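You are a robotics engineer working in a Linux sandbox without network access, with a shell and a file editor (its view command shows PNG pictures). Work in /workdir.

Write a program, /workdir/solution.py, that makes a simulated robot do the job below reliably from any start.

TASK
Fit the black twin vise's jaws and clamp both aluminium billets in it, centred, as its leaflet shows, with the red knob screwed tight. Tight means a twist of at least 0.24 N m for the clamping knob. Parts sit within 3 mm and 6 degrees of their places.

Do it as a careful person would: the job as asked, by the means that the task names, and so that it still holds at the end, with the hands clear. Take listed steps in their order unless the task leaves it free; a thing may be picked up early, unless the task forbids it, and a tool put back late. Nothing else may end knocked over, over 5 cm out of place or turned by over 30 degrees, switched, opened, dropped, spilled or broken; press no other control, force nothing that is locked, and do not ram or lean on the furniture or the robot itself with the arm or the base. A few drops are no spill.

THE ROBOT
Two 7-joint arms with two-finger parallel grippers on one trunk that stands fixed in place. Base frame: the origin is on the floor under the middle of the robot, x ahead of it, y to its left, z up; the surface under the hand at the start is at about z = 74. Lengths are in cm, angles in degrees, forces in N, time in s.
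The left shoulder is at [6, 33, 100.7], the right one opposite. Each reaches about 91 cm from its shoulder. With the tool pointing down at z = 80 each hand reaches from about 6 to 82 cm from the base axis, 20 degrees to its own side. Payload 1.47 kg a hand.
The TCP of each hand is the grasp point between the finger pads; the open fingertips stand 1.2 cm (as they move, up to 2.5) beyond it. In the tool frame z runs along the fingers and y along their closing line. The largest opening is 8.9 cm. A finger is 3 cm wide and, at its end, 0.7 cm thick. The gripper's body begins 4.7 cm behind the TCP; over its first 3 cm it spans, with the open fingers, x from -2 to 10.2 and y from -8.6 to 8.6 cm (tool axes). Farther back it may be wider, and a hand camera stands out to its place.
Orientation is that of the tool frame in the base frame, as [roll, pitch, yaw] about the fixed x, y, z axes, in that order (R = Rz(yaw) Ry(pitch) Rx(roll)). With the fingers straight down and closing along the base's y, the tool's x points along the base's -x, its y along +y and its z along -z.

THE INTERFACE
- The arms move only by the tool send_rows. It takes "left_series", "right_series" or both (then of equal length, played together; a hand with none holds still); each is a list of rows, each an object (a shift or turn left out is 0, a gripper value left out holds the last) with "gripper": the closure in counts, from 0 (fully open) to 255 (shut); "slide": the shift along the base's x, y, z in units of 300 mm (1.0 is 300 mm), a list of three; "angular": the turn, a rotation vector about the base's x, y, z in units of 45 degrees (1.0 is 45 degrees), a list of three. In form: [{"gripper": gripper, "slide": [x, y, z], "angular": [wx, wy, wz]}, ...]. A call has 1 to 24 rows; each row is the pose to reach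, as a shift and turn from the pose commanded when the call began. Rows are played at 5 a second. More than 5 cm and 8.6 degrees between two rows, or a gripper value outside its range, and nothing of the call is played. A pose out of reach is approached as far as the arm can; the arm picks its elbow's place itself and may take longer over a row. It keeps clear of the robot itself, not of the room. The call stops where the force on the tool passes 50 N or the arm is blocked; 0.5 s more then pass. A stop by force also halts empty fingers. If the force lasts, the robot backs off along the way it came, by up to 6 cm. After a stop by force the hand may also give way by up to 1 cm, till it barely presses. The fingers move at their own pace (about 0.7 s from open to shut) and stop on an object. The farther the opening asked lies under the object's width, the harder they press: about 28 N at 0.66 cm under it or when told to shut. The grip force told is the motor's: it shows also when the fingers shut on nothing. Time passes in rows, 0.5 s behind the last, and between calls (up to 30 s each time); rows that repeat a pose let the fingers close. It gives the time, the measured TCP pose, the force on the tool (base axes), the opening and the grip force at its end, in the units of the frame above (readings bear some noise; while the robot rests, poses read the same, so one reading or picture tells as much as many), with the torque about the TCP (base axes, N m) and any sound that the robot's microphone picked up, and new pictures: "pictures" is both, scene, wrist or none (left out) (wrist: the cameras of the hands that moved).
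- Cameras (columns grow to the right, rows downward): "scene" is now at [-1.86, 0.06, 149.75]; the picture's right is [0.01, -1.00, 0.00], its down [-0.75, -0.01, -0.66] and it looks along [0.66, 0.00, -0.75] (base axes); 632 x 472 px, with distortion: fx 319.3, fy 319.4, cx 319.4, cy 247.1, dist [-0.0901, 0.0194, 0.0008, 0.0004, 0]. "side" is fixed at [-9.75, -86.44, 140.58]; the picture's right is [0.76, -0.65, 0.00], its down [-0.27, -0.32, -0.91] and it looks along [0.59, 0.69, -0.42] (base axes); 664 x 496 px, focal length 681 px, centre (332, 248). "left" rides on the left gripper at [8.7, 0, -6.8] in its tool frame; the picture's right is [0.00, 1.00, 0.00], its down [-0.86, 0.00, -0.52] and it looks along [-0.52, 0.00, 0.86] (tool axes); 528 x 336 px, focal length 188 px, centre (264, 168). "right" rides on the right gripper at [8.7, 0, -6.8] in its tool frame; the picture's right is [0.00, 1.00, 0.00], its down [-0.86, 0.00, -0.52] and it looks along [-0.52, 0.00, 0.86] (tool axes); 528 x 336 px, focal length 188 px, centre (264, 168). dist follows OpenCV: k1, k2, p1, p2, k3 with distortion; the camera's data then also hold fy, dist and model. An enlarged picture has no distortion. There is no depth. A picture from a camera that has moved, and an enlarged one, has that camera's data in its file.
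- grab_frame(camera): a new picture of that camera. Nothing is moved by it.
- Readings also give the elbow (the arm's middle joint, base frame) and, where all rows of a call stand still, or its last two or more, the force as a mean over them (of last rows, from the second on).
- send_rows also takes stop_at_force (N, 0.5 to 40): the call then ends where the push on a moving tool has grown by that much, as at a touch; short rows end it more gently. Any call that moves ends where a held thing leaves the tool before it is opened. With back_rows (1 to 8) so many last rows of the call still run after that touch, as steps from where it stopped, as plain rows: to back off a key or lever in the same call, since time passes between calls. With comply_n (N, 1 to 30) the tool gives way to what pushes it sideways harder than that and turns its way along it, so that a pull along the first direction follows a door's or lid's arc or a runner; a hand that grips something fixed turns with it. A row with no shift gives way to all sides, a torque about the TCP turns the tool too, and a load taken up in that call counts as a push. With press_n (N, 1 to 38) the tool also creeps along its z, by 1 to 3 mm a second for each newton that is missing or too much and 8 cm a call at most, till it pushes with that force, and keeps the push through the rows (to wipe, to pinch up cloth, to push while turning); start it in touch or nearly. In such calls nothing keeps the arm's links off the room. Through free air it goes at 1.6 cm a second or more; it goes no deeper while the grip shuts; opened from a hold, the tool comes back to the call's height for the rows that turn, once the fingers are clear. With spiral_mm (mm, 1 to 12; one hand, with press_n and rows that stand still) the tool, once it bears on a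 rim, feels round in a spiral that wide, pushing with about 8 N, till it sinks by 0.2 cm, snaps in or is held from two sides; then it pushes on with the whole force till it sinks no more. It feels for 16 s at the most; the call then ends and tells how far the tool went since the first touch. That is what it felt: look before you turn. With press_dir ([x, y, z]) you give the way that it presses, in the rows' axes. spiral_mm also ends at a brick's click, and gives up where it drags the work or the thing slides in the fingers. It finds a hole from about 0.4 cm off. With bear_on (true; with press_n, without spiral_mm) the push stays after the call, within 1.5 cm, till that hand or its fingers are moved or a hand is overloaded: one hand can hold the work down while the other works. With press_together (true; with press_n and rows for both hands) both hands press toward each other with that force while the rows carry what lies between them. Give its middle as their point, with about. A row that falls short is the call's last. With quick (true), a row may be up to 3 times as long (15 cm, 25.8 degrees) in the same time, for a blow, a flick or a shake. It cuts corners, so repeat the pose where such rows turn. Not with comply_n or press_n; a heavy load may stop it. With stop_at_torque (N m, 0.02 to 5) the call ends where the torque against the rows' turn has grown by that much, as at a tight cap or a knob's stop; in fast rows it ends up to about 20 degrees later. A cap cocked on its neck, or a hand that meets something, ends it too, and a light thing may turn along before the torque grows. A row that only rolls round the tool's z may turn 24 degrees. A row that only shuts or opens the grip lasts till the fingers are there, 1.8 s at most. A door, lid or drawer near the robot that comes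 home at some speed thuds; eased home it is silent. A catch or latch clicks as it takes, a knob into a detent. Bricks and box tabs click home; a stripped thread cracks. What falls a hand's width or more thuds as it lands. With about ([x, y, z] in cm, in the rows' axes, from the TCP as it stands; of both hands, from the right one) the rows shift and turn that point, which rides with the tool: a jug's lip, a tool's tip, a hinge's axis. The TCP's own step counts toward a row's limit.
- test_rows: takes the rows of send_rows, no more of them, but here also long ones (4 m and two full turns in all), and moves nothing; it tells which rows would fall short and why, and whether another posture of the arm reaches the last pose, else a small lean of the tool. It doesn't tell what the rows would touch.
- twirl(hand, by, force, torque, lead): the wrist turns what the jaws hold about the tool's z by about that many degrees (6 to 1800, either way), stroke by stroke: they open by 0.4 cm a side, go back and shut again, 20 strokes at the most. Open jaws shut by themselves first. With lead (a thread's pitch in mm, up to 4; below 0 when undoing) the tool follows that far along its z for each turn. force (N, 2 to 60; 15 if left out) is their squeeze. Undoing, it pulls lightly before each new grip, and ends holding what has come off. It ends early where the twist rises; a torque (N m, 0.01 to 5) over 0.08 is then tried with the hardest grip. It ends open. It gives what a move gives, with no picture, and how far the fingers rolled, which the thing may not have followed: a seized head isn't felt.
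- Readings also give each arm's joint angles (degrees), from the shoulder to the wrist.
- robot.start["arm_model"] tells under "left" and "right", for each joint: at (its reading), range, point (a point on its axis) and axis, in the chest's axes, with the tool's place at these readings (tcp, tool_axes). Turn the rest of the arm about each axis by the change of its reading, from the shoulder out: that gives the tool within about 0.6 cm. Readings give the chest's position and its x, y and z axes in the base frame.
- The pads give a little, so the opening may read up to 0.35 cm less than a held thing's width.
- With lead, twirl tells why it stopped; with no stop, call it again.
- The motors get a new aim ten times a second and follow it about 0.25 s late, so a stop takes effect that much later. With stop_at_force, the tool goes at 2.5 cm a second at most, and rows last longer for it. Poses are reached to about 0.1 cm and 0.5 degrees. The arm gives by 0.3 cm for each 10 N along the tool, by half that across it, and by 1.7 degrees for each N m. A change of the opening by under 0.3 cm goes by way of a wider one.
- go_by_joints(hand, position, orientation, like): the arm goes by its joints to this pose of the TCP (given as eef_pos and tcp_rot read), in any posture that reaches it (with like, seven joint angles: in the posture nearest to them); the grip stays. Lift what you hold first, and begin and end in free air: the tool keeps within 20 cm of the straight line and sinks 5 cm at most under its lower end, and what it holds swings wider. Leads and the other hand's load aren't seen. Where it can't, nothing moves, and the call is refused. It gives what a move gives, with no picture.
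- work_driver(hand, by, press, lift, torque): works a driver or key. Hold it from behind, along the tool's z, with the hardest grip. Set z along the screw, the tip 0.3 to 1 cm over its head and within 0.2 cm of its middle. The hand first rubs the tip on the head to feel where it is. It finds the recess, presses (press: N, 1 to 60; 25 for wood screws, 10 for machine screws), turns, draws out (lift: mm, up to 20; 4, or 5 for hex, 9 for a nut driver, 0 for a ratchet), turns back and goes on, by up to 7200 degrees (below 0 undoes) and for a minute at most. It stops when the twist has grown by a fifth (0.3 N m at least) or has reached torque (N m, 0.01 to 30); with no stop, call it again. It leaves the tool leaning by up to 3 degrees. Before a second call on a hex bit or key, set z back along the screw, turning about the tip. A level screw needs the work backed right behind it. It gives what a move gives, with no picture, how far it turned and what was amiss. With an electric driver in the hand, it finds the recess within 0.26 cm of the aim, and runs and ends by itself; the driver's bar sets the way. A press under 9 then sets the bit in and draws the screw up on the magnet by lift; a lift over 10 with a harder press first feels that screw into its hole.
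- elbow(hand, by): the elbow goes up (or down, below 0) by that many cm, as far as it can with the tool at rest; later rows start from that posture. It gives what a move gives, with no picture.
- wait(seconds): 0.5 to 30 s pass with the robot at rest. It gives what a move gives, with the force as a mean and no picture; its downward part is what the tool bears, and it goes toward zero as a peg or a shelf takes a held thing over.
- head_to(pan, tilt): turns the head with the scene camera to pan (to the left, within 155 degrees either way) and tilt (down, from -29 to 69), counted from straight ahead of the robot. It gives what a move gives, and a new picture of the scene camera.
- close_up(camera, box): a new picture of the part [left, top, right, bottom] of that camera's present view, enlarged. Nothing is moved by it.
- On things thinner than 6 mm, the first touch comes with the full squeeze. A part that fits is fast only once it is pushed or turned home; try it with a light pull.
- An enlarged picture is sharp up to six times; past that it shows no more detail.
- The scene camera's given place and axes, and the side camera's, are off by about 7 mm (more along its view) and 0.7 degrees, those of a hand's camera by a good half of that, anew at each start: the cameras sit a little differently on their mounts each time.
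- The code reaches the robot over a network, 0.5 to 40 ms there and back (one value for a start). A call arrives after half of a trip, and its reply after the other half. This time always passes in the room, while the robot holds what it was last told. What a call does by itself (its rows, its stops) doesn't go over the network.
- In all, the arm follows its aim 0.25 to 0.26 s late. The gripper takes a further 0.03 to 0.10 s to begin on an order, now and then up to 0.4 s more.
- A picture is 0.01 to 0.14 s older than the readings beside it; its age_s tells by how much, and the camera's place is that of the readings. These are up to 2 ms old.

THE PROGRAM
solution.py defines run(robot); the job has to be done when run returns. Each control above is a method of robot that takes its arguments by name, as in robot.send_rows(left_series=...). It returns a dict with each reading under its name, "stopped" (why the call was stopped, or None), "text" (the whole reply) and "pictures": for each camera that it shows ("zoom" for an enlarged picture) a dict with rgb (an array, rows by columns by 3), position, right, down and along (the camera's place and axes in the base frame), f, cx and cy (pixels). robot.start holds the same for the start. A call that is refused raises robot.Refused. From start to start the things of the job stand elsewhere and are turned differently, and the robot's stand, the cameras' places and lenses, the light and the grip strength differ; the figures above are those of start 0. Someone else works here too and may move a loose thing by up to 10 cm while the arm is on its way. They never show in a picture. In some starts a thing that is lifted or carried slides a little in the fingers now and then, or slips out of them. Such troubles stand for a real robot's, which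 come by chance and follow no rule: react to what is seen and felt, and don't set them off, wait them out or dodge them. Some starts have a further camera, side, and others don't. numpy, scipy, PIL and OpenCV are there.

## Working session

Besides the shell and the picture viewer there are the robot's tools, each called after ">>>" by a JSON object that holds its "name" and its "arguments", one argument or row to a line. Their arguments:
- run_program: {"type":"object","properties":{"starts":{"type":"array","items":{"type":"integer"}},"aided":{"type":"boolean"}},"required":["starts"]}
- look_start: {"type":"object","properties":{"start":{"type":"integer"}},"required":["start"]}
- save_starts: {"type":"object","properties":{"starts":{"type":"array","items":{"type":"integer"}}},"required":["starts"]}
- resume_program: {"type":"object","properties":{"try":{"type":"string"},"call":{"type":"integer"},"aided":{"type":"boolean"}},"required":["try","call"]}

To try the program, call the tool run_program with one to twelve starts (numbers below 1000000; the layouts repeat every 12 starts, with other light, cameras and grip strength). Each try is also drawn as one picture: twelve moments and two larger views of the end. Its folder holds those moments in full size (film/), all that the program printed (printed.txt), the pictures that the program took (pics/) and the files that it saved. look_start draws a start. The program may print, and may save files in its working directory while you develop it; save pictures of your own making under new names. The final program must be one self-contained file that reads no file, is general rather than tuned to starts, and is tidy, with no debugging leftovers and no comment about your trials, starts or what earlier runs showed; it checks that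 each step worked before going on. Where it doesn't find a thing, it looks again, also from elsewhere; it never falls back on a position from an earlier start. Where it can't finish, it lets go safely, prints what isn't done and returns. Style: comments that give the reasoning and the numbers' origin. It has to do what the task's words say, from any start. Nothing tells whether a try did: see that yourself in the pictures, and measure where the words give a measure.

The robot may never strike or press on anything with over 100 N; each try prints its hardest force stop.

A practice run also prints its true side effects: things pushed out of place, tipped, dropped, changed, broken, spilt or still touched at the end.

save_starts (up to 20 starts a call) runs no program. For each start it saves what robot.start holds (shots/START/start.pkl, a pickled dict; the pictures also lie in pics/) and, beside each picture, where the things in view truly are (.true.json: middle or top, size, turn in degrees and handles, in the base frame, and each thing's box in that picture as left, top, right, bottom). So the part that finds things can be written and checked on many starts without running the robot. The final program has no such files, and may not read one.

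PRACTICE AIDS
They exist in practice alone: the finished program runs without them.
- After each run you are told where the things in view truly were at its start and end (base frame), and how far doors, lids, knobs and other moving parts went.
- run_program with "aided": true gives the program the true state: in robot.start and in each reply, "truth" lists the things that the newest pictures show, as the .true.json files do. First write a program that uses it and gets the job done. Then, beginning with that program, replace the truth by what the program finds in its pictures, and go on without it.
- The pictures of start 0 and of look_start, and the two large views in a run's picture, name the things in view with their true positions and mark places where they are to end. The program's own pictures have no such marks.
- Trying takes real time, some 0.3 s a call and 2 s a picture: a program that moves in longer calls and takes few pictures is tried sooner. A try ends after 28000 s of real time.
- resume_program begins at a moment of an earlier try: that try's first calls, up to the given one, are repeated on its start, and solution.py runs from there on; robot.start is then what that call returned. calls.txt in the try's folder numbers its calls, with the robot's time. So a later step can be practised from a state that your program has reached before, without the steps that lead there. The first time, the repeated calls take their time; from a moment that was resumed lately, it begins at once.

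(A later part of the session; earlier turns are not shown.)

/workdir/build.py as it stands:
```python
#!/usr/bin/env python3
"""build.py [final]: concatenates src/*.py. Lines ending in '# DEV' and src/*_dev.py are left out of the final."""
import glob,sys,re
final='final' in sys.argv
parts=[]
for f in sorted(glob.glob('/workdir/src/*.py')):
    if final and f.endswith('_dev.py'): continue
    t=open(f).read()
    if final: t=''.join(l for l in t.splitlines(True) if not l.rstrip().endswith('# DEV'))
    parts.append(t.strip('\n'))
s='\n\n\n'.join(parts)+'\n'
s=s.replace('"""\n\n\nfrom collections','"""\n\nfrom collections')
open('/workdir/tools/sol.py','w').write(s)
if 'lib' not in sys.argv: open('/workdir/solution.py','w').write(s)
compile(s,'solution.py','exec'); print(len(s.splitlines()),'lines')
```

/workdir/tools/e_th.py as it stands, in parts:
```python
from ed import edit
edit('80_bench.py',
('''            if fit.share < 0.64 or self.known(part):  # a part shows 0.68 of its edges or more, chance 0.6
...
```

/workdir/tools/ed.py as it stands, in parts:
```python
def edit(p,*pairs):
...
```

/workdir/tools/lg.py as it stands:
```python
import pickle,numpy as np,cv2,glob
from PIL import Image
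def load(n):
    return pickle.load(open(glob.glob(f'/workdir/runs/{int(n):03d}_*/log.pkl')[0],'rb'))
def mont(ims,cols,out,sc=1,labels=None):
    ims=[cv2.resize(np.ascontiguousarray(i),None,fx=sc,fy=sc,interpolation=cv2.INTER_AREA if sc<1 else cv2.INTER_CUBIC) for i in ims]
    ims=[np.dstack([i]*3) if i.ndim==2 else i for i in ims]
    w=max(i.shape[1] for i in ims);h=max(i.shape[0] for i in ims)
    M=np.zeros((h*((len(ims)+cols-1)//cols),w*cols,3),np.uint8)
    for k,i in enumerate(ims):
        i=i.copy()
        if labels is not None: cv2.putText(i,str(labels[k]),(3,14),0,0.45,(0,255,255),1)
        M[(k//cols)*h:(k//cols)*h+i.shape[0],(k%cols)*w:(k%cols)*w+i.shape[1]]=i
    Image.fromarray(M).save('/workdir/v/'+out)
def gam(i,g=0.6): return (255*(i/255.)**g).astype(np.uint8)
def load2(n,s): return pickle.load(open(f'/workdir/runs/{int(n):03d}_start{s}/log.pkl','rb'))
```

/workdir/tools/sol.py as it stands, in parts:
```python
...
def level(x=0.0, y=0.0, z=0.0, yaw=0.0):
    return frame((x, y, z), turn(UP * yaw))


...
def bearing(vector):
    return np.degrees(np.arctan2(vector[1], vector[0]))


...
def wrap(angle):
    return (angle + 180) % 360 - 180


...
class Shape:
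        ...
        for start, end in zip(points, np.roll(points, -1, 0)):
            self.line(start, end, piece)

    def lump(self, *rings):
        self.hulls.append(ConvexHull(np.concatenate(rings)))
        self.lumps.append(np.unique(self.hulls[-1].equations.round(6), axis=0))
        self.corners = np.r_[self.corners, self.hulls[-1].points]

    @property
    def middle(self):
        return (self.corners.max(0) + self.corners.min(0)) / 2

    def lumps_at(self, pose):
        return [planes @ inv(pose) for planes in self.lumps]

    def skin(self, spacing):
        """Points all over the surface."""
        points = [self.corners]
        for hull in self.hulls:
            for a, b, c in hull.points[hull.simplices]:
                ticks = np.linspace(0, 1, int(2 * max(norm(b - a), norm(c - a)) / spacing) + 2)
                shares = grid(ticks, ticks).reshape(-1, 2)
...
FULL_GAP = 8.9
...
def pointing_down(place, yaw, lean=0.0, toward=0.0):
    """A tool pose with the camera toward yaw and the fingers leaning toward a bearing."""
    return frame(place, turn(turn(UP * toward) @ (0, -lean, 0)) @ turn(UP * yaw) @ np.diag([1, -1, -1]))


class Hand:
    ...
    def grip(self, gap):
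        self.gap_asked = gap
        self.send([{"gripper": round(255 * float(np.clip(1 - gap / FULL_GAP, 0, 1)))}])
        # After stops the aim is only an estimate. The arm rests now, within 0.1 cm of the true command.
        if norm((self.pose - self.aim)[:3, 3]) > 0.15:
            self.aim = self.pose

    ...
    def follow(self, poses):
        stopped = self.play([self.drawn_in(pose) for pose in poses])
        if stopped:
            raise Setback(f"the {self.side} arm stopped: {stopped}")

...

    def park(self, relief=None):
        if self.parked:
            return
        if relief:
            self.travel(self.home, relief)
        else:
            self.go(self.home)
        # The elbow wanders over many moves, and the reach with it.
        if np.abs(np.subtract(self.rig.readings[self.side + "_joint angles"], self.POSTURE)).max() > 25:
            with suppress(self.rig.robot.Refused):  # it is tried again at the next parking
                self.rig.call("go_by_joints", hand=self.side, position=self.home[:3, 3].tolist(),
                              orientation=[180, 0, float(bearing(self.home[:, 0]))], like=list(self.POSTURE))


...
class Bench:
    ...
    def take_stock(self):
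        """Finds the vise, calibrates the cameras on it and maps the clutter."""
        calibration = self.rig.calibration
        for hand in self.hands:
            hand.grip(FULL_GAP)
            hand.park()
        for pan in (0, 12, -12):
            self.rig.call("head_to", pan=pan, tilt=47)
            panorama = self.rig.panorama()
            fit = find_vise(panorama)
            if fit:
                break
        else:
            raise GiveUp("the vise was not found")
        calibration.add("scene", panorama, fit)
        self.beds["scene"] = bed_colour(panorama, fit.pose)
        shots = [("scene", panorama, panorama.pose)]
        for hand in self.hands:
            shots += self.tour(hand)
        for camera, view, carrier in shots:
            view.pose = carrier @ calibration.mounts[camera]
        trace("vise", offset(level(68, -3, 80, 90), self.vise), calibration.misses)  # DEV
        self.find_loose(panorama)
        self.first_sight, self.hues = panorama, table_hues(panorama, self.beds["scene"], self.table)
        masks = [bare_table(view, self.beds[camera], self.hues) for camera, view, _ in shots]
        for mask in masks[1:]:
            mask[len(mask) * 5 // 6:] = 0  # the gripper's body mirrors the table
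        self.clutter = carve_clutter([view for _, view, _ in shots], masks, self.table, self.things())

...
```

>>> {"name": "run_program", "arguments": {
  "starts": [547,550,556,557,558,559,560,561],
  "aided": true
}}

```text
start 547: the program ran to its end; ended at 1340 s after 776 calls; force stops 0; side effects: none; picture: runs/028_start547/film.png
truly, at the start (base frame, cm): fixed jaw middle [59.5, 12.1, 75.1], turned -76.0 degrees; sliding jaw middle [64.7, 20.8, 75.1], turned -73.0 degrees; aluminium billet middle [74.1, 13.2, 75.7], turned -7.0 degrees; fixed jaw middle [52.2, -16.2, 75.1], turned 76.0 degrees; sliding jaw middle [77.3, -20.4, 75.1], turned 108.0 degrees; aluminium billet middle [79.6, -10.7, 75.7], turned 29.0 degrees; brass wedge middle [75.8, 23.1, 75.6], turned -92.0 degrees; clamping knob middle [67.1, -23.5, 75.8], turned -81.0 degrees; twist drill middle [64.9, 31.0, 79.2], turned -90.0 degrees; gold collet middle [64.9, 37.0, 76.0], turned -90.0 degrees; ruby stylus middle [71.1, 31.0, 78.6], turned -90.0 degrees; collet nut middle [71.1, 36.8, 77.1], turned -90.0 degrees
truly, at the end (base frame, cm): fixed jaw middle [68.0, 5.7, 81.1], turned 90.0 degrees; sliding jaw middle [68.0, -0.9, 81.1], turned 90.0 degrees; aluminium billet middle [68.1, 2.1, 83.1], turned 90.0 degrees; fixed jaw middle [68.0, -11.7, 81.1], turned -90.0 degrees; sliding jaw middle [68.0, -5.1, 81.1], turned -90.0 degrees; aluminium billet middle [68.1, -8.2, 83.1], turned 90.0 degrees; brass wedge middle [68.0, -3.0, 81.8], turned -90.0 degrees; clamping knob middle [68.0, -3.0, 85.2], turned -94.0 degrees; collet chuck middle [67.5, 69.5, 80.9], turned -50.0 degrees; gold collet middle [64.9, 37.0, 76.0], turned -90.0 degrees;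 twist drill middle [64.9, 31.0, 79.2], turned -90.0 degrees
Setback: injected fixed jaw
Setback: injected sliding jaw
Setback: injected sliding jaw
Setback: injected aluminium billet
Done: both billets are clamped and the knob is tight.
tilts [0, 0, 0, 0, 0, 0, 0, 0]

start 550: the program ran to its end; ended at 1234 s after 688 calls; force stops 0; side effects: none; picture: runs/028_start550/film.png
truly, at the start (base frame, cm): fixed jaw middle [59.9, 12.5, 75.1], turned -77.0 degrees; sliding jaw middle [60.5, 22.2, 75.1], turned -63.0 degrees; aluminium billet middle [79.0, 15.7, 75.7], turned -5.0 degrees; fixed jaw middle [55.7, -14.4, 75.1], turned 111.0 degrees; sliding jaw middle [62.9, -29.0, 75.1], turned 124.0 degrees; aluminium billet middle [72.5, -19.4, 75.7], turned -33.0 degrees; brass wedge middle [74.0, 24.9, 75.6], turned -108.0 degrees; clamping knob middle [74.6, -29.9, 75.8], turned -80.0 degrees; twist drill middle [64.9, 31.0, 79.2], turned -90.0 degrees; gold collet middle [64.9, 37.0, 76.0], turned -90.0 degrees; ruby stylus middle [71.1, 31.0, 78.6], turned -90.0 degrees; collet nut middle [71.1, 36.8, 77.1], turned -90.0 degrees
truly, at the end (base frame, cm): fixed jaw middle [68.0, 5.7, 81.1], turned 90.0 degrees; sliding jaw middle [68.0, -0.9, 81.1], turned 90.0 degrees; aluminium billet middle [68.0, 2.1, 83.1], turned -90.0 degrees; fixed jaw middle [68.0, -11.7, 81.1], turned -90.0 degrees; sliding jaw middle [68.0, -5.2, 81.1], turned -90.0 degrees; aluminium billet middle [68.1, -8.2, 83.1], turned 90.0 degrees; brass wedge middle [68.0, -3.0, 81.8], turned 90.0 degrees; clamping knob middle [68.0, -3.0, 85.2], turned 19.0 degrees; collet chuck middle [67.5, 69.5, 80.9], turned -50.0 degrees; gold collet middle [64.9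, 37.0, 76.0], turned -90.0 degrees; twist drill middle [64.9, 31.0, 79.2], turned -90.0 degrees
Setback: injected fixed jaw
Setback: injected sliding jaw
Setback: injected sliding jaw
Setback: injected brass wedge
Done: both billets are clamped and the knob is tight.
tilts [0, 0, 0, 0, 0, 0, 0, 0]

start 556: the program ran to its end; ended at 1230 s after 696 calls; force stops 0; side effects: none; picture: runs/028_start556/film.png
truly, at the start (base frame, cm): fixed jaw middle [56.7, 11.5, 75.1], turned -87.0 degrees; sliding jaw middle [70.0, 22.7, 75.1], turned -59.0 degrees; aluminium billet middle [75.2, 14.2, 75.7], turned 19.0 degrees; fixed jaw middle [57.3, -16.3, 75.1], turned 64.0 degrees; sliding jaw middle [69.3, -21.7, 75.1], turned 116.0 degrees; aluminium billet middle [78.8, -20.9, 75.7], turned 34.0 degrees; brass wedge middle [66.1, 11.6, 75.6], turned -83.0 degrees; clamping knob middle [71.6, -30.4, 75.8], turned -93.0 degrees; twist drill middle [64.9, 31.0, 79.2], turned -90.0 degrees; gold collet middle [64.9, 37.0, 76.0], turned -90.0 degrees; ruby stylus middle [71.1, 31.0, 78.6], turned -90.0 degrees
truly, at the end (base frame, cm): fixed jaw middle [68.0, 5.7, 81.1], turned 90.0 degrees; sliding jaw middle [68.0, -5.1, 81.1], turned -90.0 degrees; aluminium billet middle [68.0, 2.2, 83.1], turned -90.0 degrees; fixed jaw middle [68.0, -11.7, 81.1], turned -90.0 degrees; sliding jaw middle [68.0, -0.9, 81.1], turned 90.0 degrees; aluminium billet middle [68.1, -8.2, 83.1], turned 90.0 degrees; brass wedge middle [68.1, -3.0, 81.8], turned -90.0 degrees; clamping knob middle [68.0, -3.0, 85.2], turned 157.0 degrees; collet chuck middle [67.5, 69.5, 80.9], turned -50.0 degrees; gold collet middle [64.9, 37.0, 76.0], turned -90.0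 degrees; twist drill middle [64.9, 31.0, 79.2], turned -90.0 degrees
Setback: the fixed jaw is not where it was seen
Setback: injected fixed jaw
Setback: injected sliding jaw
Setback: injected sliding jaw
Done: both billets are clamped and the knob is tight.
tilts [0, 0, 0, 0, 0, 0, 0, 0]

start 557: the program ran to its end; ended at 900 s after 572 calls; force stops 0; side effects: none; picture: runs/028_start557/film.png
truly, at the start (base frame, cm): fixed jaw middle [64.2, 14.6, 75.1], turned -85.0 degrees; sliding jaw middle [53.0, 9.9, 75.1], turned -80.0 degrees; aluminium billet middle [74.0, 13.6, 75.7], turned 25.0 degrees; fixed jaw middle [62.8, -16.5, 75.1], turned 54.0 degrees; sliding jaw middle [54.6, -29.0, 75.1], turned 116.0 degrees; aluminium billet middle [79.2, -17.9, 75.7], turned 4.0 degrees; brass wedge middle [74.6, 25.0, 75.6], turned -88.0 degrees; clamping knob middle [72.7, -28.5, 75.8], turned -66.0 degrees; twist drill middle [64.9, 31.0, 79.2], turned -90.0 degrees; gold collet middle [64.9, 37.0, 76.0], turned -90.0 degrees; ruby stylus middle [71.1, 31.0, 78.6], turned -90.0 degrees; collet nut middle [71.1, 36.8, 77.1], turned -90.0 degrees
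truly, at the end (base frame, cm): fixed jaw middle [68.0, 5.7, 81.1], turned 90.0 degrees; sliding jaw middle [68.0, -5.1, 81.1], turned -90.0 degrees; aluminium billet middle [68.0, 2.2, 83.1], turned 90.0 degrees; fixed jaw middle [68.0, -11.7, 81.1], turned -90.0 degrees; sliding jaw middle [68.0, -0.9, 81.1], turned 90.0 degrees; aluminium billet middle [68.0, -8.1, 83.1], turned 90.0 degrees; brass wedge middle [68.1, -3.0, 81.8], turned 90.0 degrees; clamping knob middle [68.0, -3.0, 85.2], turned 156.0 degrees; collet chuck middle [67.5, 69.5, 80.9], turned -50.0 degrees; gold collet middle [64.9, 37.0, 76.0], turned -90.0 degrees
Setback: injected sliding jaw
Setback: injected sliding jaw
Setback: injected aluminium billet
Done: both billets are clamped and the knob is tight.
tilts [0, 0, 0, 0, 0, 0, 0, 0]

start 558: the program ran to its end; ended at 1066 s after 662 calls; force stops 0; side effects: none; picture: runs/028_start558/film.png
truly, at the start (base frame, cm): fixed jaw middle [55.0, 8.3, 75.1], turned -87.0 degrees; sliding jaw middle [54.1, 21.2, 75.1], turned -61.0 degrees; aluminium billet middle [73.5, 12.5, 75.7], turned 24.0 degrees; fixed jaw middle [55.0, -13.2, 75.1], turned 128.0 degrees; sliding jaw middle [72.9, -20.9, 75.1], turned 59.0 degrees; aluminium billet middle [82.4, -13.9, 75.7], turned -5.0 degrees; brass wedge middle [75.5, 24.8, 75.6], turned -78.0 degrees; clamping knob middle [63.1, -23.7, 75.8], turned -82.0 degrees
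truly, at the end (base frame, cm): fixed jaw middle [68.0, 5.7, 81.1], turned 90.0 degrees; sliding jaw middle [68.0, -0.9, 81.1], turned 89.0 degrees; aluminium billet middle [68.0, 2.2, 83.1], turned -90.0 degrees; fixed jaw middle [68.0, -11.7, 81.1], turned -90.0 degrees; sliding jaw middle [68.0, -5.1, 81.1], turned -90.0 degrees; aluminium billet middle [68.0, -8.2, 83.1], turned 90.0 degrees; brass wedge middle [68.0, -3.0, 81.8], turned -91.0 degrees; clamping knob middle [68.0, -3.0, 85.2], turned -100.0 degrees; collet chuck middle [67.5, 69.5, 80.9], turned -50.0 degrees; gold collet middle [64.9, 37.0, 76.0], turned -90.0 degrees
Setback: injected sliding jaw
Setback: injected sliding jaw
Setback: injected aluminium billet
Setback: the fingers did not close on the brass wedge as they should
Done: both billets are clamped and the knob is tight.
tilts [0, 0, 0, 0, 0, 0, 0, 0]

start 559: the program ran to its end; ended at 5 s after 3 calls; force stops 0; side effects: none; picture: runs/028_start559/film.png
truly, at the start (base frame, cm): fixed jaw middle [59.5, 12.1, 75.1], turned -76.0 degrees; sliding jaw middle [64.7, 20.8, 75.1], turned -73.0 degrees; aluminium billet middle [74.1, 13.2, 75.7], turned -7.0 degrees; fixed jaw middle [52.2, -16.2, 75.1], turned 76.0 degrees; sliding jaw middle [77.3, -20.4, 75.1], turned 108.0 degrees; aluminium billet middle [79.6, -10.7, 75.7], turned 29.0 degrees; brass wedge middle [75.8, 23.1, 75.6], turned -92.0 degrees; clamping knob middle [67.1, -23.5, 75.8], turned -81.0 degrees; twist drill middle [64.9, 31.0, 79.2], turned -90.0 degrees; gold collet middle [64.9, 37.0, 76.0], turned -90.0 degrees; collet nut middle [71.1, 36.8, 77.1], turned -90.0 degrees; ruby stylus middle [71.1, 31.0, 78.6], turned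 -90.0 degrees; touch probe middle [77.3, 34.0, 77.5], turned -90.0 degrees; collet chuck middle [67.5, 69.5, 80.9], turned -50.0 degrees; probe shank middle [75.9, 69.5, 80.2], turned -115.0 degrees
truly, at the end (base frame, cm): fixed jaw middle [59.5, 12.1, 75.1], turned -76.0 degrees; sliding jaw middle [64.7, 20.8, 75.1], turned -73.0 degrees; aluminium billet middle [74.1, 13.2, 75.7], turned -7.0 degrees; fixed jaw middle [52.2, -16.2, 75.1], turned 76.0 degrees; sliding jaw middle [77.3, -20.4, 75.1], turned 108.0 degrees; aluminium billet middle [79.6, -10.7, 75.7], turned 29.0 degrees; brass wedge middle [75.8, 23.1, 75.6], turned -92.0 degrees; clamping knob middle [67.1, -23.5, 75.8], turned -81.0 degrees; twist drill middle [64.9, 31.0, 79.2], turned -90.0 degrees; gold collet middle [64.9, 37.0, 76.0], turned -90.0 degrees; collet nut middle [71.1, 36.8, 77.1], turned -90.0 degrees; ruby stylus middle [71.1, 31.0, 78.6], turned -90.0 degrees; touch probe middle [77.3, 34.0, 77.5], turned -90.0 degrees; collet chuck middle [67.5, 69.5, 80.9], turned -50.0 degrees; probe shank middle [75.9, 69.5, 80.2], turned -115.0 degrees
Not done: the left arm stopped: out of reach. Still to fit: fixed jaw, sliding jaw, aluminium billet, brass wedge, clamping knob
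tilts [0, 0, 0, 0, 0, 0, 0, 0]

start 560: the program ran to its end; ended at 1443 s after 955 calls; force stops 0; side effects: none; picture: runs/028_start560/film.png
truly, at the start (base frame, cm): fixed jaw middle [61.8, 12.8, 75.1], turned -67.0 degrees; sliding jaw middle [67.5, 24.3, 75.1], turned -130.0 degrees; aluminium billet middle [75.3, 14.2, 75.7], turned -28.0 degrees; fixed jaw middle [67.4, -21.5, 75.1], turned 97.0 degrees; sliding jaw middle [58.3, -15.1, 75.1], turned 87.0 degrees; aluminium billet middle [77.6, -21.6, 75.7], turned 23.0 degrees; brass wedge middle [76.8, 21.8, 75.6], turned -86.0 degrees; clamping knob middle [86.6, -24.6, 75.8], turned -98.0 degrees
truly, at the end (base frame, cm): fixed jaw middle [68.0, 5.7, 81.1], turned 89.0 degrees; sliding jaw middle [68.0, -0.9, 81.1], turned 90.0 degrees; aluminium billet middle [68.1, 2.2, 83.1], turned -91.0 degrees; fixed jaw middle [68.0, -11.7, 81.1], turned -90.0 degrees; sliding jaw middle [68.0, -5.1, 81.1], turned -90.0 degrees; aluminium billet middle [68.1, -8.2, 83.1], turned -90.0 degrees; brass wedge middle [67.9, -3.0, 81.8], turned -90.0 degrees; clamping knob middle [68.0, -3.0, 85.2], turned 144.0 degrees; collet chuck middle [67.5, 69.5, 80.9], turned -50.0 degrees; gold collet middle [64.9, 37.0, 76.0], turned -90.0 degrees; twist drill middle [64.9, 31.0, 79.2], turned -90.0 degrees
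Setback: injected fixed jaw
Setback: injected fixed jaw
Setback: the fixed jaw did not come along
Setback: injected sliding jaw
Setback: injected sliding jaw
Done: both billets are clamped and the knob is tight.
tilts [0, 0, 0, 0, 0, 0, 0, 0]

start 561: the program ran to its end; ended at 1548 s after 883 calls; force stops 0; side effects: none; picture: runs/028_start561/film.png
truly, at the start (base frame, cm): fixed jaw middle [57.9, 5.1, 75.1], turned -112.0 degrees; sliding jaw middle [60.3, 19.0, 75.1], turned -94.0 degrees; aluminium billet middle [77.5, 15.0, 75.7], turned 21.0 degrees; fixed jaw middle [58.1, -14.7, 75.1], turned 121.0 degrees; sliding jaw middle [64.7, -26.6, 75.1], turned 111.0 degrees; aluminium billet middle [77.8, -22.1, 75.7], turned -1.0 degrees; brass wedge middle [64.4, 12.2, 75.6], turned -106.0 degrees; clamping knob middle [76.3, -30.6, 75.8], turned -126.0 degrees; twist drill middle [64.9, 31.0, 79.2], turned -90.0 degrees; gold collet middle [64.9, 37.0, 76.0], turned -90.0 degrees; ruby stylus middle [71.1, 31.0, 78.6], turned -90.0 degrees; collet nut middle [71.1, 36.8, 77.1], turned -90.0 degrees
truly, at the end (base frame, cm): fixed jaw middle [68.0, -11.7, 81.1], turned -90.0 degrees; sliding jaw middle [68.0, -0.9, 81.1], turned 90.0 degrees; aluminium billet middle [68.1, -8.1, 83.1], turned 90.0 degrees; fixed jaw middle [68.0, 5.7, 81.1], turned 90.0 degrees; sliding jaw middle [68.0, -5.1, 81.1], turned -90.0 degrees; aluminium billet middle [68.0, 2.2, 83.1], turned 90.0 degrees; brass wedge middle [68.0, -3.0, 81.8], turned -90.0 degrees; clamping knob middle [68.0, -3.0, 85.2], turned -175.0 degrees; collet chuck middle [67.5, 69.5, 80.9], turned -50.0 degrees; gold collet middle [64.9, 37.0, 76.0], turned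 -90.0 degrees
Setback: injected sliding jaw
Setback: the sliding jaw is not where it was seen
Setback: injected sliding jaw
Setback: the fingers met something at the sliding jaw
Setback: the fingers did not close on the sliding jaw as they should
Setback: the right arm stopped: stopped in row 7 (right hand): the held thing left the tool; the commanded pose is now the measured one
Setback: injected aluminium billet
Setback: injected brass wedge
Done: both billets are clamped and the knob is tight.
tilts [0, 0, 0, 0, 0, 0, 0, 0]
```

```bash
cd /workdir && sed -i 's/^DROPS = .*/DROPS = 0/' src/75_dev.py && python3 build.py final && cut -c1-900 runs/028_start559/calls.txt; cat runs/028_start559/trace.txt; ls shots
```

```text
1724 lines
1 3.3 s send_rows
2 5.2 s send_rows
3 5.3 s grab_frame
2 5s TEXT left hand out of reach, approached as far as the arm can: row 7 (row 7: joint 7 at its end (1 is at the shoulder); short by 1.6 cm and 9.0 degrees)
0
1
10
11
2
3
4
5
6
7
8
9
```

>>> {"name": "save_starts", "arguments": {
  "starts": [559]
}}

```text
shots/559: start.pkl, pics/000_scene.true.json, pics/000_right.true.json, pics/000_left.true.json, pics/000_side.true.json
```

View /workdir/runs/028_start559/film.png

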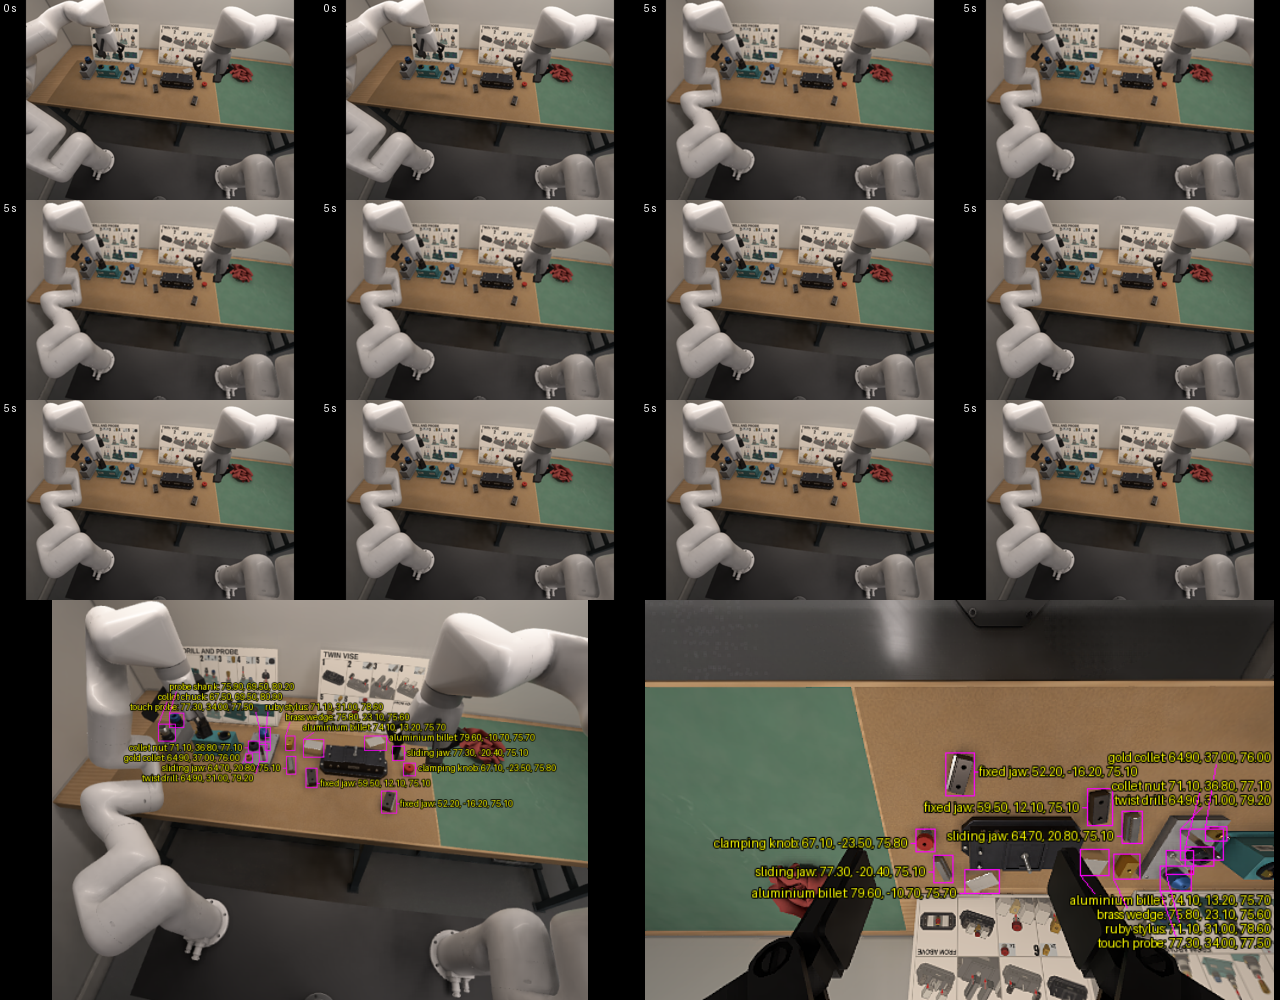

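```bash
cd /workdir/tools && cat > t_559.py <<'EOF'
from off import *
for s in [559]+list(range(12)):
    d=pickle.load(open(f'/workdir/shots/{s}/start.pkl','rb'))
    for side in ('left','right'):
        p=np.array(d[side+'_eef_pos']); sh=np.array([6,33 if side=='left' else -33,100.7])
        out=bearing(p-sh)
        print(s,side,p,d[side+'_tcp_rot'],d[side+'_joint angles'],round(out),round(wrap(d[side+'_tcp_rot'][2]-out)))
print(d['arm_model']['left']['range'])
EOF
python3 t_559.py
```

```text
559 left [ 56.31  35.27 103.52] [-180.0, 0.0, -179.9] [108.4, -47.0, -80.2, 96.7, -46.2, 92.5, -150.0] 3 178
559 right [ 43.44 -15.99 106.34] [-180.0, 0.1, 180.0] [85.4, -23.0, -50.4, 114.4, -17.8, 81.1, -139.8] 24 156
0 left [ 35.67  16.14 111.34] [180.0, 0.0, 180.0] [62.2, -28.8, -23.5, 117.2, -11.1, 89.5, -138.6] -30 -150
0 right [ 37.17 -12.26 109.81] [180.0, 0.0, 180.0] [58.5, -21.3, -19.8, 115.2, -7.1, 85.1, -139.5] 34 146
1 left [ 41.01  21.46 108.7 ] [-180.0, 0.0, 180.0] [37.0, -22.0, -15.0, 118.2, -5.6, 83.2, -156.3] -18 -162
1 right [ 36.53 -14.11 112.49] [-180.0, 0.0, 180.0] [62.8, -24.4, -23.3, 112.4, -9.4, 90.3, -138.6] 32 148
2 left [ 35.46  16.56 112.06] [-180.0, 0.0, -180.0] [62.1, -29.3, -23.4, 116.4, -11.2, 90.9, -138.8] -29 -151
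2 right [ 37.24 -58.03 107.29] [180.0, 0.0, 180.0] [-49.3, -15.4, 9.1, 115.3, 2.5, 80.0, 139.1] -39 -141
3 left [ 37.05  12.6  107.87] [-180.0, 0.0, -180.0] [53.5, -21.8, -16.3, 119.2, -6.1, 81.8, -140.9] -33 -147
3 right [ 43.59 -15.61 106.31] [-180.0, 0.1, 180.0] [85.8, -22.2, -50.7, 114.0, -17.3, 80.8, -139.9] 25 155
4 left [ 46.39  25.75 104.69] [180.0, 0.0, 180.0] [71.2, -23.4, -51.1, 117.2, -18.4, 78.6, -153.7] -10 -170
4 right [ 41.68 -20.16 108.81] [-180.0, 0.0, -180.0] [80.5, -30.8, -45.4, 115.4, -21.4, 87.5, -139.6] 20 160
5 left [ 41.98  19.5  105.47] [-180.0, 0.0, 180.0] [72.8, -26.5, -42.1, 120.5, -17.6, 80.3, -143.1] -21 -159
5 right [ 44.42 -12.99 103.32] [180.0, 0.0, -180.0] [52.3, -9.6, -22.9, 115.6, -3.9, 73.4, -149.2] 28 152
6 left [ 35.8   15.88 110.12] [180.0, 0.0, -180.0] [61.2, -28.5, -23.1, 119.2, -10.8, 87.4, -138.8] -30 -150
6 right [ 42.55 -18.18 107.9 ] [180.0, 0.1, 180.0] [82.8, -27.2, -47.6, 114.5, -19.8, 84.8, -139.6] 22 158
7 left [ 41.63  20.25 104.83] [180.0, 0.0, 180.0] [38.2, -20.5, -15.6, 123.2, -5.5, 76.6, -155.2] -20 -160
7 right [ 36.85 -13.26 108.19] [180.0, 0.0, 180.0] [60.4, -23.8, -22.0, 119.4, -8.8, 82.9, -138.8] 33 147
8 left [ 39.12  24.73 110.2 ] [-180.0, 0.1, 180.0] [83.8, -44.5, -44.1, 117.7, -29.5, 96.6, -134.5] -14 -166
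8 right [ 44.14 -13.92 104.28] [180.0, 0.0, -180.0] [83.9, -17.1, -50.3, 115.1, -13.4, 76.4, -141.9] 27 153
9 left [ 37.07  12.67 113.08] [180.0, 0.0, 180.0] [63.2, -21.5, -23.1, 109.3, -8.3, 90.6, -138.5] -33 -147
9 right [ 44.05 -67.87 100.15] [-180.0, 0.0, -180.0] [-29.8, 8.0, -13.6, 101.8, 2.0, 70.4, 136.0] -43 -137
10 left [ 43.12  16.8  107.07] [-180.0, 0.0, -180.0] [39.5, -14.8, -13.7, 114.8, -3.5, 79.6, -153.2] -24 -156
10 right [ 42.43 -18.49 102.28] [-180.0, 0.0, 180.0] [81.5, -27.9, -49.5, 123.8, -21.5, 76.1, -139.2] 22 158
11 left [ 42.15  19.08 105.95] [180.0, 0.0, 180.0] [38.6, -18.5, -14.9, 119.8, -4.8, 78.2, -154.5] -21 -159
11 right [ 43.9  -68.05 100.15] [180.0, 0.0, 180.0] [-25.0, 8.2, -19.0, 101.8, 2.8, 70.4, 135.2] -43 -137
[[-175.0, 175.0], [-116.0, 118.0], [-175.0, 175.0], [-3.0, 181.0], [-175.0, 175.0], [-95.0, 178.0], [-175.0, 175.0]]
```

>>> {"name": "save_starts", "arguments": {
  "starts": [9000,9001,9002,9003,9004,9005,9006,9007,9008,9009,9010,9011,9012,9013,9014,9015,9016,9017,9018,9019]
}}

```text
shots/9000: start.pkl, pics/000_scene.true.json, pics/000_right.true.json, pics/000_left.true.json, pics/000_side.true.json
shots/9001: start.pkl, pics/000_scene.true.json, pics/000_right.true.json, pics/000_left.true.json, pics/000_side.true.json
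shots/9002: start.pkl, pics/000_scene.true.json, pics/000_right.true.json, pics/000_left.true.json, pics/000_side.true.json
shots/9003: start.pkl, pics/000_scene.true.json, pics/000_right.true.json, pics/000_left.true.json, pics/000_side.true.json
shots/9004: start.pkl, pics/000_scene.true.json, pics/000_right.true.json, pics/000_left.true.json, pics/000_side.true.json
shots/9005: start.pkl, pics/000_scene.true.json, pics/000_right.true.json, pics/000_left.true.json, pics/000_side.true.json
shots/9006: start.pkl, pics/000_scene.true.json, pics/000_right.true.json, pics/000_left.true.json, pics/000_side.true.json
shots/9007: start.pkl, pics/000_scene.true.json, pics/000_right.true.json, pics/000_left.true.json, pics/000_side.true.json
shots/9008: start.pkl, pics/000_scene.true.json, pics/000_right.true.json, pics/000_left.true.json, pics/000_side.true.json
shots/9009: start.pkl, pics/000_scene.true.json, pics/000_right.true.json, pics/000_left.true.json, pics/000_side.true.json
shots/9010: start.pkl, pics/000_scene.true.json, pics/000_right.true.json, pics/000_left.true.json, pics/000_side.true.json
shots/9011: start.pkl, pics/000_scene.true.json, pics/000_right.true.json, pics/000_left.true.json, pics/000_side.true.json
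shots/9012: start.pkl, pics/000_scene.true.json, pics/000_right.true.json, pics/000_left.true.json, pics/000_side.true.json
shots/9013: start.pkl, pics/000_scene.true.json, pics/000_right.true.json, pics/000_left.true.json, pics/000_side.true.json
shots/9014: start.pkl, pics/000_scene.true.json, pics/000_right.true.json, pics/000_left.true.json, pics/000_side.true.json
shots/9015: start.pkl, pics/000_scene.true.json, pics/000_right.true.json, pics/000_left.true.json, pics/000_side.true.json
shots/9016: start.pkl, pics/000_scene.true.json, pics/000_right.true.json, pics/000_left.true.json, pics/000_side.true.json
shots/9017: start.pkl, pics/000_scene.true.json, pics/000_right.true.json, pics/000_left.true.json, pics/000_side.true.json
shots/9018: start.pkl, pics/000_scene.true.json, pics/000_right.true.json, pics/000_left.true.json, pics/000_side.true.json
shots/9019: start.pkl, pics/000_scene.true.json, pics/000_right.true.json, pics/000_left.true.json, pics/000_side.true.json
```

>>> {"name": "save_starts", "arguments": {
  "starts": [9020,9021,9022,9023,9024,9025,9026,9027,9028,9029,9030,9031,9032,9033,9034,9035,9036,9037,9038,9039]
}}

```text
shots/9020: start.pkl, pics/000_scene.true.json, pics/000_right.true.json, pics/000_left.true.json, pics/000_side.true.json
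shots/9021: start.pkl, pics/000_scene.true.json, pics/000_right.true.json, pics/000_left.true.json, pics/000_side.true.json
shots/9022: start.pkl, pics/000_scene.true.json, pics/000_right.true.json, pics/000_left.true.json, pics/000_side.true.json
shots/9023: start.pkl, pics/000_scene.true.json, pics/000_right.true.json, pics/000_left.true.json, pics/000_side.true.json
shots/9024: start.pkl, pics/000_scene.true.json, pics/000_right.true.json, pics/000_left.true.json, pics/000_side.true.json
shots/9025: start.pkl, pics/000_scene.true.json, pics/000_right.true.json, pics/000_left.true.json, pics/000_side.true.json
shots/9026: start.pkl, pics/000_scene.true.json, pics/000_right.true.json, pics/000_left.true.json, pics/000_side.true.json
shots/9027: start.pkl, pics/000_scene.true.json, pics/000_right.true.json, pics/000_left.true.json, pics/000_side.true.json
shots/9028: start.pkl, pics/000_scene.true.json, pics/000_right.true.json, pics/000_left.true.json, pics/000_side.true.json
shots/9029: start.pkl, pics/000_scene.true.json, pics/000_right.true.json, pics/000_left.true.json, pics/000_side.true.json
shots/9030: start.pkl, pics/000_scene.true.json, pics/000_right.true.json, pics/000_left.true.json, pics/000_side.true.json
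shots/9031: start.pkl, pics/000_scene.true.json, pics/000_right.true.json, pics/000_left.true.json, pics/000_side.true.json
shots/9032: start.pkl, pics/000_scene.true.json, pics/000_right.true.json, pics/000_left.true.json, pics/000_side.true.json
shots/9033: start.pkl, pics/000_scene.true.json, pics/000_right.true.json, pics/000_left.true.json, pics/000_side.true.json
shots/9034: start.pkl, pics/000_scene.true.json, pics/000_right.true.json, pics/000_left.true.json, pics/000_side.true.json
shots/9035: start.pkl, pics/000_scene.true.json, pics/000_right.true.json, pics/000_left.true.json, pics/000_side.true.json
shots/9036: start.pkl, pics/000_scene.true.json, pics/000_right.true.json, pics/000_left.true.json, pics/000_side.true.json
shots/9037: start.pkl, pics/000_scene.true.json, pics/000_right.true.json, pics/000_left.true.json, pics/000_side.true.json
shots/9038: start.pkl, pics/000_scene.true.json, pics/000_right.true.json, pics/000_left.true.json, pics/000_side.true.json
shots/9039: start.pkl, pics/000_scene.true.json, pics/000_right.true.json, pics/000_left.true.json, pics/000_side.true.json
```

>>> {"name": "save_starts", "arguments": {
  "starts": [9040,9041,9042,9043,9044,9045,9046,9047,9048,9049,9050,9051,9052,9053,9054,9055,9056,9057,9058,9059]
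}}

```text
shots/9040: start.pkl, pics/000_scene.true.json, pics/000_right.true.json, pics/000_left.true.json, pics/000_side.true.json
shots/9041: start.pkl, pics/000_scene.true.json, pics/000_right.true.json, pics/000_left.true.json, pics/000_side.true.json
shots/9042: start.pkl, pics/000_scene.true.json, pics/000_right.true.json, pics/000_left.true.json, pics/000_side.true.json
shots/9043: start.pkl, pics/000_scene.true.json, pics/000_right.true.json, pics/000_left.true.json, pics/000_side.true.json
shots/9044: start.pkl, pics/000_scene.true.json, pics/000_right.true.json, pics/000_left.true.json, pics/000_side.true.json
shots/9045: start.pkl, pics/000_scene.true.json, pics/000_right.true.json, pics/000_left.true.json, pics/000_side.true.json
shots/9046: start.pkl, pics/000_scene.true.json, pics/000_right.true.json, pics/000_left.true.json, pics/000_side.true.json
shots/9047: start.pkl, pics/000_scene.true.json, pics/000_right.true.json, pics/000_left.true.json, pics/000_side.true.json
shots/9048: start.pkl, pics/000_scene.true.json, pics/000_right.true.json, pics/000_left.true.json, pics/000_side.true.json
shots/9049: start.pkl, pics/000_scene.true.json, pics/000_right.true.json, pics/000_left.true.json, pics/000_side.true.json
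shots/9050: start.pkl, pics/000_scene.true.json, pics/000_right.true.json, pics/000_left.true.json, pics/000_side.true.json
shots/9051: start.pkl, pics/000_scene.true.json, pics/000_right.true.json, pics/000_left.true.json, pics/000_side.true.json
shots/9052: start.pkl, pics/000_scene.true.json, pics/000_right.true.json, pics/000_left.true.json, pics/000_side.true.json
shots/9053: start.pkl, pics/000_scene.true.json, pics/000_right.true.json, pics/000_left.true.json, pics/000_side.true.json
shots/9054: start.pkl, pics/000_scene.true.json, pics/000_right.true.json, pics/000_left.true.json, pics/000_side.true.json
shots/9055: start.pkl, pics/000_scene.true.json, pics/000_right.true.json, pics/000_left.true.json, pics/000_side.true.json
shots/9056: start.pkl, pics/000_scene.true.json, pics/000_right.true.json, pics/000_left.true.json, pics/000_side.true.json
shots/9057: start.pkl, pics/000_scene.true.json, pics/000_right.true.json, pics/000_left.true.json, pics/000_side.true.json
shots/9058: start.pkl, pics/000_scene.true.json, pics/000_right.true.json, pics/000_left.true.json, pics/000_side.true.json
shots/9059: start.pkl, pics/000_scene.true.json, pics/000_right.true.json, pics/000_left.true.json, pics/000_side.true.json
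```

```bash
cd /workdir/tools && cat > t_559.py <<'EOF'
from off import *
A=[]
for s in range(9000,9060):
    d=pickle.load(open(f'/workdir/shots/{s}/start.pkl','rb'))
    for side in ('left','right'):
        o=1 if side=='left' else -1
        p=np.array(d[side+'_eef_pos']); sh=np.array([6,33*o,100.7])
        out=bearing(p-sh); roll=wrap(d[side+'_tcp_rot'][2]-out); j=d[side+'_joint angles']
        A.append(np.r_[p*[1,o,1],j,d['chest position'],d['head pan, tilt']])
        if abs(roll-o*j[6])>25 or abs(roll)>168 or p[2]<99 or p[0]>50 or p[1]*o<8: print(s,side,p,j,round(roll))
A=np.array(A); print(A.min(0)); print(A.max(0))
EOF
python3 t_559.py
```

```text
9004 left [ 40.21  22.9  110.56] [84.9, -39.8, -45.5, 115.0, -27.3, 94.7, -135.5] -164
9008 left [ 43.06  26.17 103.58] [71.0, -32.7, -47.8, 124.3, -24.0, 80.0, -147.4] -170
9009 left [ 46.28  24.44 105.23] [70.2, -21.7, -49.0, 116.2, -16.5, 78.9, -153.5] -168
9010 left [ 41.    21.48 102.35] [82.5, -37.5, -49.9, 127.2, -28.3, 80.4, -135.6] -162
9017 left [ 39.73  23.78 104.41] [81.3, -43.4, -47.2, 126.6, -30.4, 86.6, -134.8] -165
9029 left [ 40.58  22.24 107.46] [83.8, -39.1, -47.0, 119.8, -27.5, 89.3, -135.5] -163
9038 left [ 39.86  23.53 103.65] [81.2, -42.8, -47.8, 127.6, -30.4, 85.0, -134.9] -164
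9050 left [ 41.22  21.05 104.14] [83.4, -36.6, -49.2, 123.9, -27.1, 82.7, -135.9] -161
9053 left [ 55.2   34.76 102.25] [-105.2, -26.9, 88.5, 103.4, 27.5, 78.6, 157.3] 178
9058 left [ 39.69  23.78 110.11] [77.5, -38.2, -42.2, 117.2, -24.6, 92.7, -139.2] -165
[  33.06    9.16  100.16 -105.2   -43.4   -51.1    80.4   -30.4    70.5  -158.6    -0.02   -0.03  100.67  -11.8    37.6 ]
[ 55.2   67.05 113.01  86.2    9.4   88.5  127.6   27.5   94.7  157.3    0.02   0.02 100.72   9.9   56.8 ]
```

```bash
cd /workdir/tools && cat > e_unw.py <<'EOF'
from ed import edit
edit('70_robot.py',
('''    @property
    def holding(self):''','''    @property
    def joints(self):
        return np.array(self.rig.readings[self.side + "_joint angles"])

    @property
    def holding(self):'''),
('''        if np.abs(np.subtract(self.rig.readings[self.side + "_joint angles"], self.POSTURE)).max() > 25:''',
 '''        if np.abs(self.joints - self.POSTURE).max() > 25:'''),
('''    def park(self, relief=None):''','''    def unwind(self):
        """Turns the last joint back by a third: near its ends, the tool's pose does not tell them apart."""
        roll = self.outward * self.joints[6]  # the arms are mirror images
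        self.follow([self.aim @ level(yaw=roll * share) for share in np.linspace(0, 1 / 3, 9)])

    def park(self, relief=None):'''))
edit('80_bench.py',
('''            hand.grip(FULL_GAP)
            hand.park()
''','''            hand.grip(FULL_GAP)
            hand.unwind()
            hand.park()
'''))
EOF
python3 e_unw.py && cd .. && python3 build.py final && cd tools && python3 -c "
from sol import *
p=pointing_down((0,0,0),-150); print(bearing((p@level(yaw=-50))[:,0]))" && awk 'length>110' ../solution.py
```

```text
1734 lines
-100.00000000000001
```

>>> {"name": "run_program", "arguments": {
  "starts": [559,9053,9017]
}}

```text
start 559: the program ran to its end; ended at 521 s after 354 calls; force stops 0; side effects: none; picture: runs/033_start559/film.png
truly, at the start (base frame, cm): fixed jaw middle [59.5, 12.1, 75.1], turned -76.0 degrees; sliding jaw middle [64.7, 20.8, 75.1], turned -73.0 degrees; aluminium billet middle [74.1, 13.2, 75.7], turned -7.0 degrees; fixed jaw middle [52.2, -16.2, 75.1], turned 76.0 degrees; sliding jaw middle [77.3, -20.4, 75.1], turned 108.0 degrees; aluminium billet middle [79.6, -10.7, 75.7], turned 29.0 degrees; brass wedge middle [75.8, 23.1, 75.6], turned -92.0 degrees; clamping knob middle [67.1, -23.5, 75.8], turned -81.0 degrees; twist drill middle [64.9, 31.0, 79.2], turned -90.0 degrees; gold collet middle [64.9, 37.0, 76.0], turned -90.0 degrees; collet nut middle [71.1, 36.8, 77.1], turned -90.0 degrees; ruby stylus middle [71.1, 31.0, 78.6], turned -90.0 degrees; touch probe middle [77.3, 34.0, 77.5], turned -90.0 degrees; collet chuck middle [67.5, 69.5, 80.9], turned -50.0 degrees; probe shank middle [75.9, 69.5, 80.2], turned -115.0 degrees
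truly, at the end (base frame, cm): fixed jaw middle [68.0, 5.7, 81.1], turned 90.0 degrees; sliding jaw middle [68.0, -0.8, 81.1], turned 90.0 degrees; aluminium billet middle [68.1, 2.2, 83.1], turned -90.0 degrees; fixed jaw middle [68.0, -11.7, 81.1], turned -90.0 degrees; sliding jaw middle [68.0, -5.1, 81.1], turned -90.0 degrees; aluminium billet middle [68.1, -8.1, 83.1], turned 90.0 degrees; brass wedge middle [68.0, -3.0, 81.8], turned -90.0 degrees; clamping knob middle [68.0, -3.0, 85.2], turned -98.0 degrees; collet chuck middle [67.5, 69.5, 80.9], turned -50.0 degrees; gold collet middle [64.9, 37.0, 76.0], turned -90.0 degrees
Done: both billets are clamped and the knob is tight.

start 9053: the program ran to its end; ended at 1077 s after 716 calls; force stops 0; side effects: none; picture: runs/033_start9053/film.png
truly, at the start (base frame, cm): fixed jaw middle [64.2, 14.6, 75.1], turned -85.0 degrees; sliding jaw middle [53.0, 9.9, 75.1], turned -80.0 degrees; aluminium billet middle [74.0, 13.6, 75.7], turned 25.0 degrees; fixed jaw middle [62.8, -16.5, 75.1], turned 54.0 degrees; sliding jaw middle [54.6, -29.0, 75.1], turned 116.0 degrees; aluminium billet middle [79.2, -17.9, 75.7], turned 4.0 degrees; brass wedge middle [74.6, 25.0, 75.6], turned -88.0 degrees; clamping knob middle [72.7, -28.5, 75.8], turned -66.0 degrees; twist drill middle [64.9, 31.0, 79.2], turned -90.0 degrees; gold collet middle [64.9, 37.0, 76.0], turned -90.0 degrees; ruby stylus middle [71.1, 31.0, 78.6], turned -90.0 degrees; collet nut middle [71.1, 36.8, 77.1], turned -90.0 degrees; touch probe middle [77.3, 34.0, 77.5], turned -90.0 degrees; collet chuck middle [67.5, 69.5, 80.9], turned -50.0 degrees
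truly, at the end (base frame, cm): fixed jaw middle [68.0, 5.7, 81.1], turned 90.0 degrees; sliding jaw middle [68.0, -5.1, 81.1], turned -90.0 degrees; aluminium billet middle [68.0, 2.2, 83.1], turned -90.0 degrees; fixed jaw middle [68.0, -11.7, 81.1], turned -90.0 degrees; sliding jaw middle [68.0, -0.9, 81.1], turned 90.0 degrees; aluminium billet middle [68.1, -8.1, 83.1], turned 90.0 degrees; brass wedge middle [68.1, -3.0, 81.8], turned 90.0 degrees; clamping knob middle [68.0, -3.0, 85.2], turned 141.0 degrees; collet chuck middle [67.5, 69.5, 80.9], turned -50.0 degrees; gold collet middle [64.9, 37.0, 76.0], turned -90.0 degrees
Setback: the fixed jaw did not come along
Setback: the left arm stopped: stopped in row 7 (left hand): the held thing left the tool; the commanded pose is now the measured one
Setback: the right arm stopped: stopped in row 20 (right hand): the held thing left the tool; the commanded pose is now the measured one
Done: both billets are clamped and the knob is tight.

start 9017: the program ran to its end; ended at 564 s after 372 calls; force stops 0; side effects: none; picture: runs/033_start9017/film.png
truly, at the start (base frame, cm): fixed jaw middle [64.2, 14.6, 75.1], turned -85.0 degrees; sliding jaw middle [53.0, 9.9, 75.1], turned -80.0 degrees; aluminium billet middle [74.0, 13.6, 75.7], turned 25.0 degrees; fixed jaw middle [62.8, -16.5, 75.1], turned 54.0 degrees; sliding jaw middle [54.6, -29.0, 75.1], turned 116.0 degrees; aluminium billet middle [79.2, -17.9, 75.7], turned 4.0 degrees; brass wedge middle [74.6, 25.0, 75.6], turned -88.0 degrees; clamping knob middle [72.7, -28.5, 75.8], turned -66.0 degrees; twist drill middle [64.9, 31.0, 79.2], turned -90.0 degrees; gold collet middle [64.9, 37.0, 76.0], turned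 -90.0 degrees; ruby stylus middle [71.1, 31.0, 78.6], turned -90.0 degrees; collet nut middle [71.1, 36.8, 77.1], turned -90.0 degrees
truly, at the end (base frame, cm): fixed jaw middle [68.0, 5.7, 81.1], turned 90.0 degrees; sliding jaw middle [68.0, -0.9, 81.1], turned 90.0 degrees; aluminium billet middle [68.0, 2.1, 83.1], turned -90.0 degrees; fixed jaw middle [68.0, -11.7, 81.1], turned -90.0 degrees; sliding jaw middle [68.0, -5.1, 81.1], turned -90.0 degrees; aluminium billet middle [68.1, -8.2, 83.1], turned 90.0 degrees; brass wedge middle [68.1, -3.0, 81.8], turned 90.0 degrees; clamping knob middle [68.0, -3.0, 85.2], turned -67.0 degrees; collet chuck middle [67.5, 69.5, 80.9], turned -50.0 degrees; gold collet middle [64.9, 37.0, 76.0], turned -90.0 degrees
Setback: the sliding jaw is not where it was seen
Done: both billets are clamped and the knob is tight.
```

```bash
cd /workdir && rm -rf src_v6 && cp -r src src_v6 && md5sum solution.py
```

```text
f947a4598aa641ff28e38bb916a54615  solution.py
```

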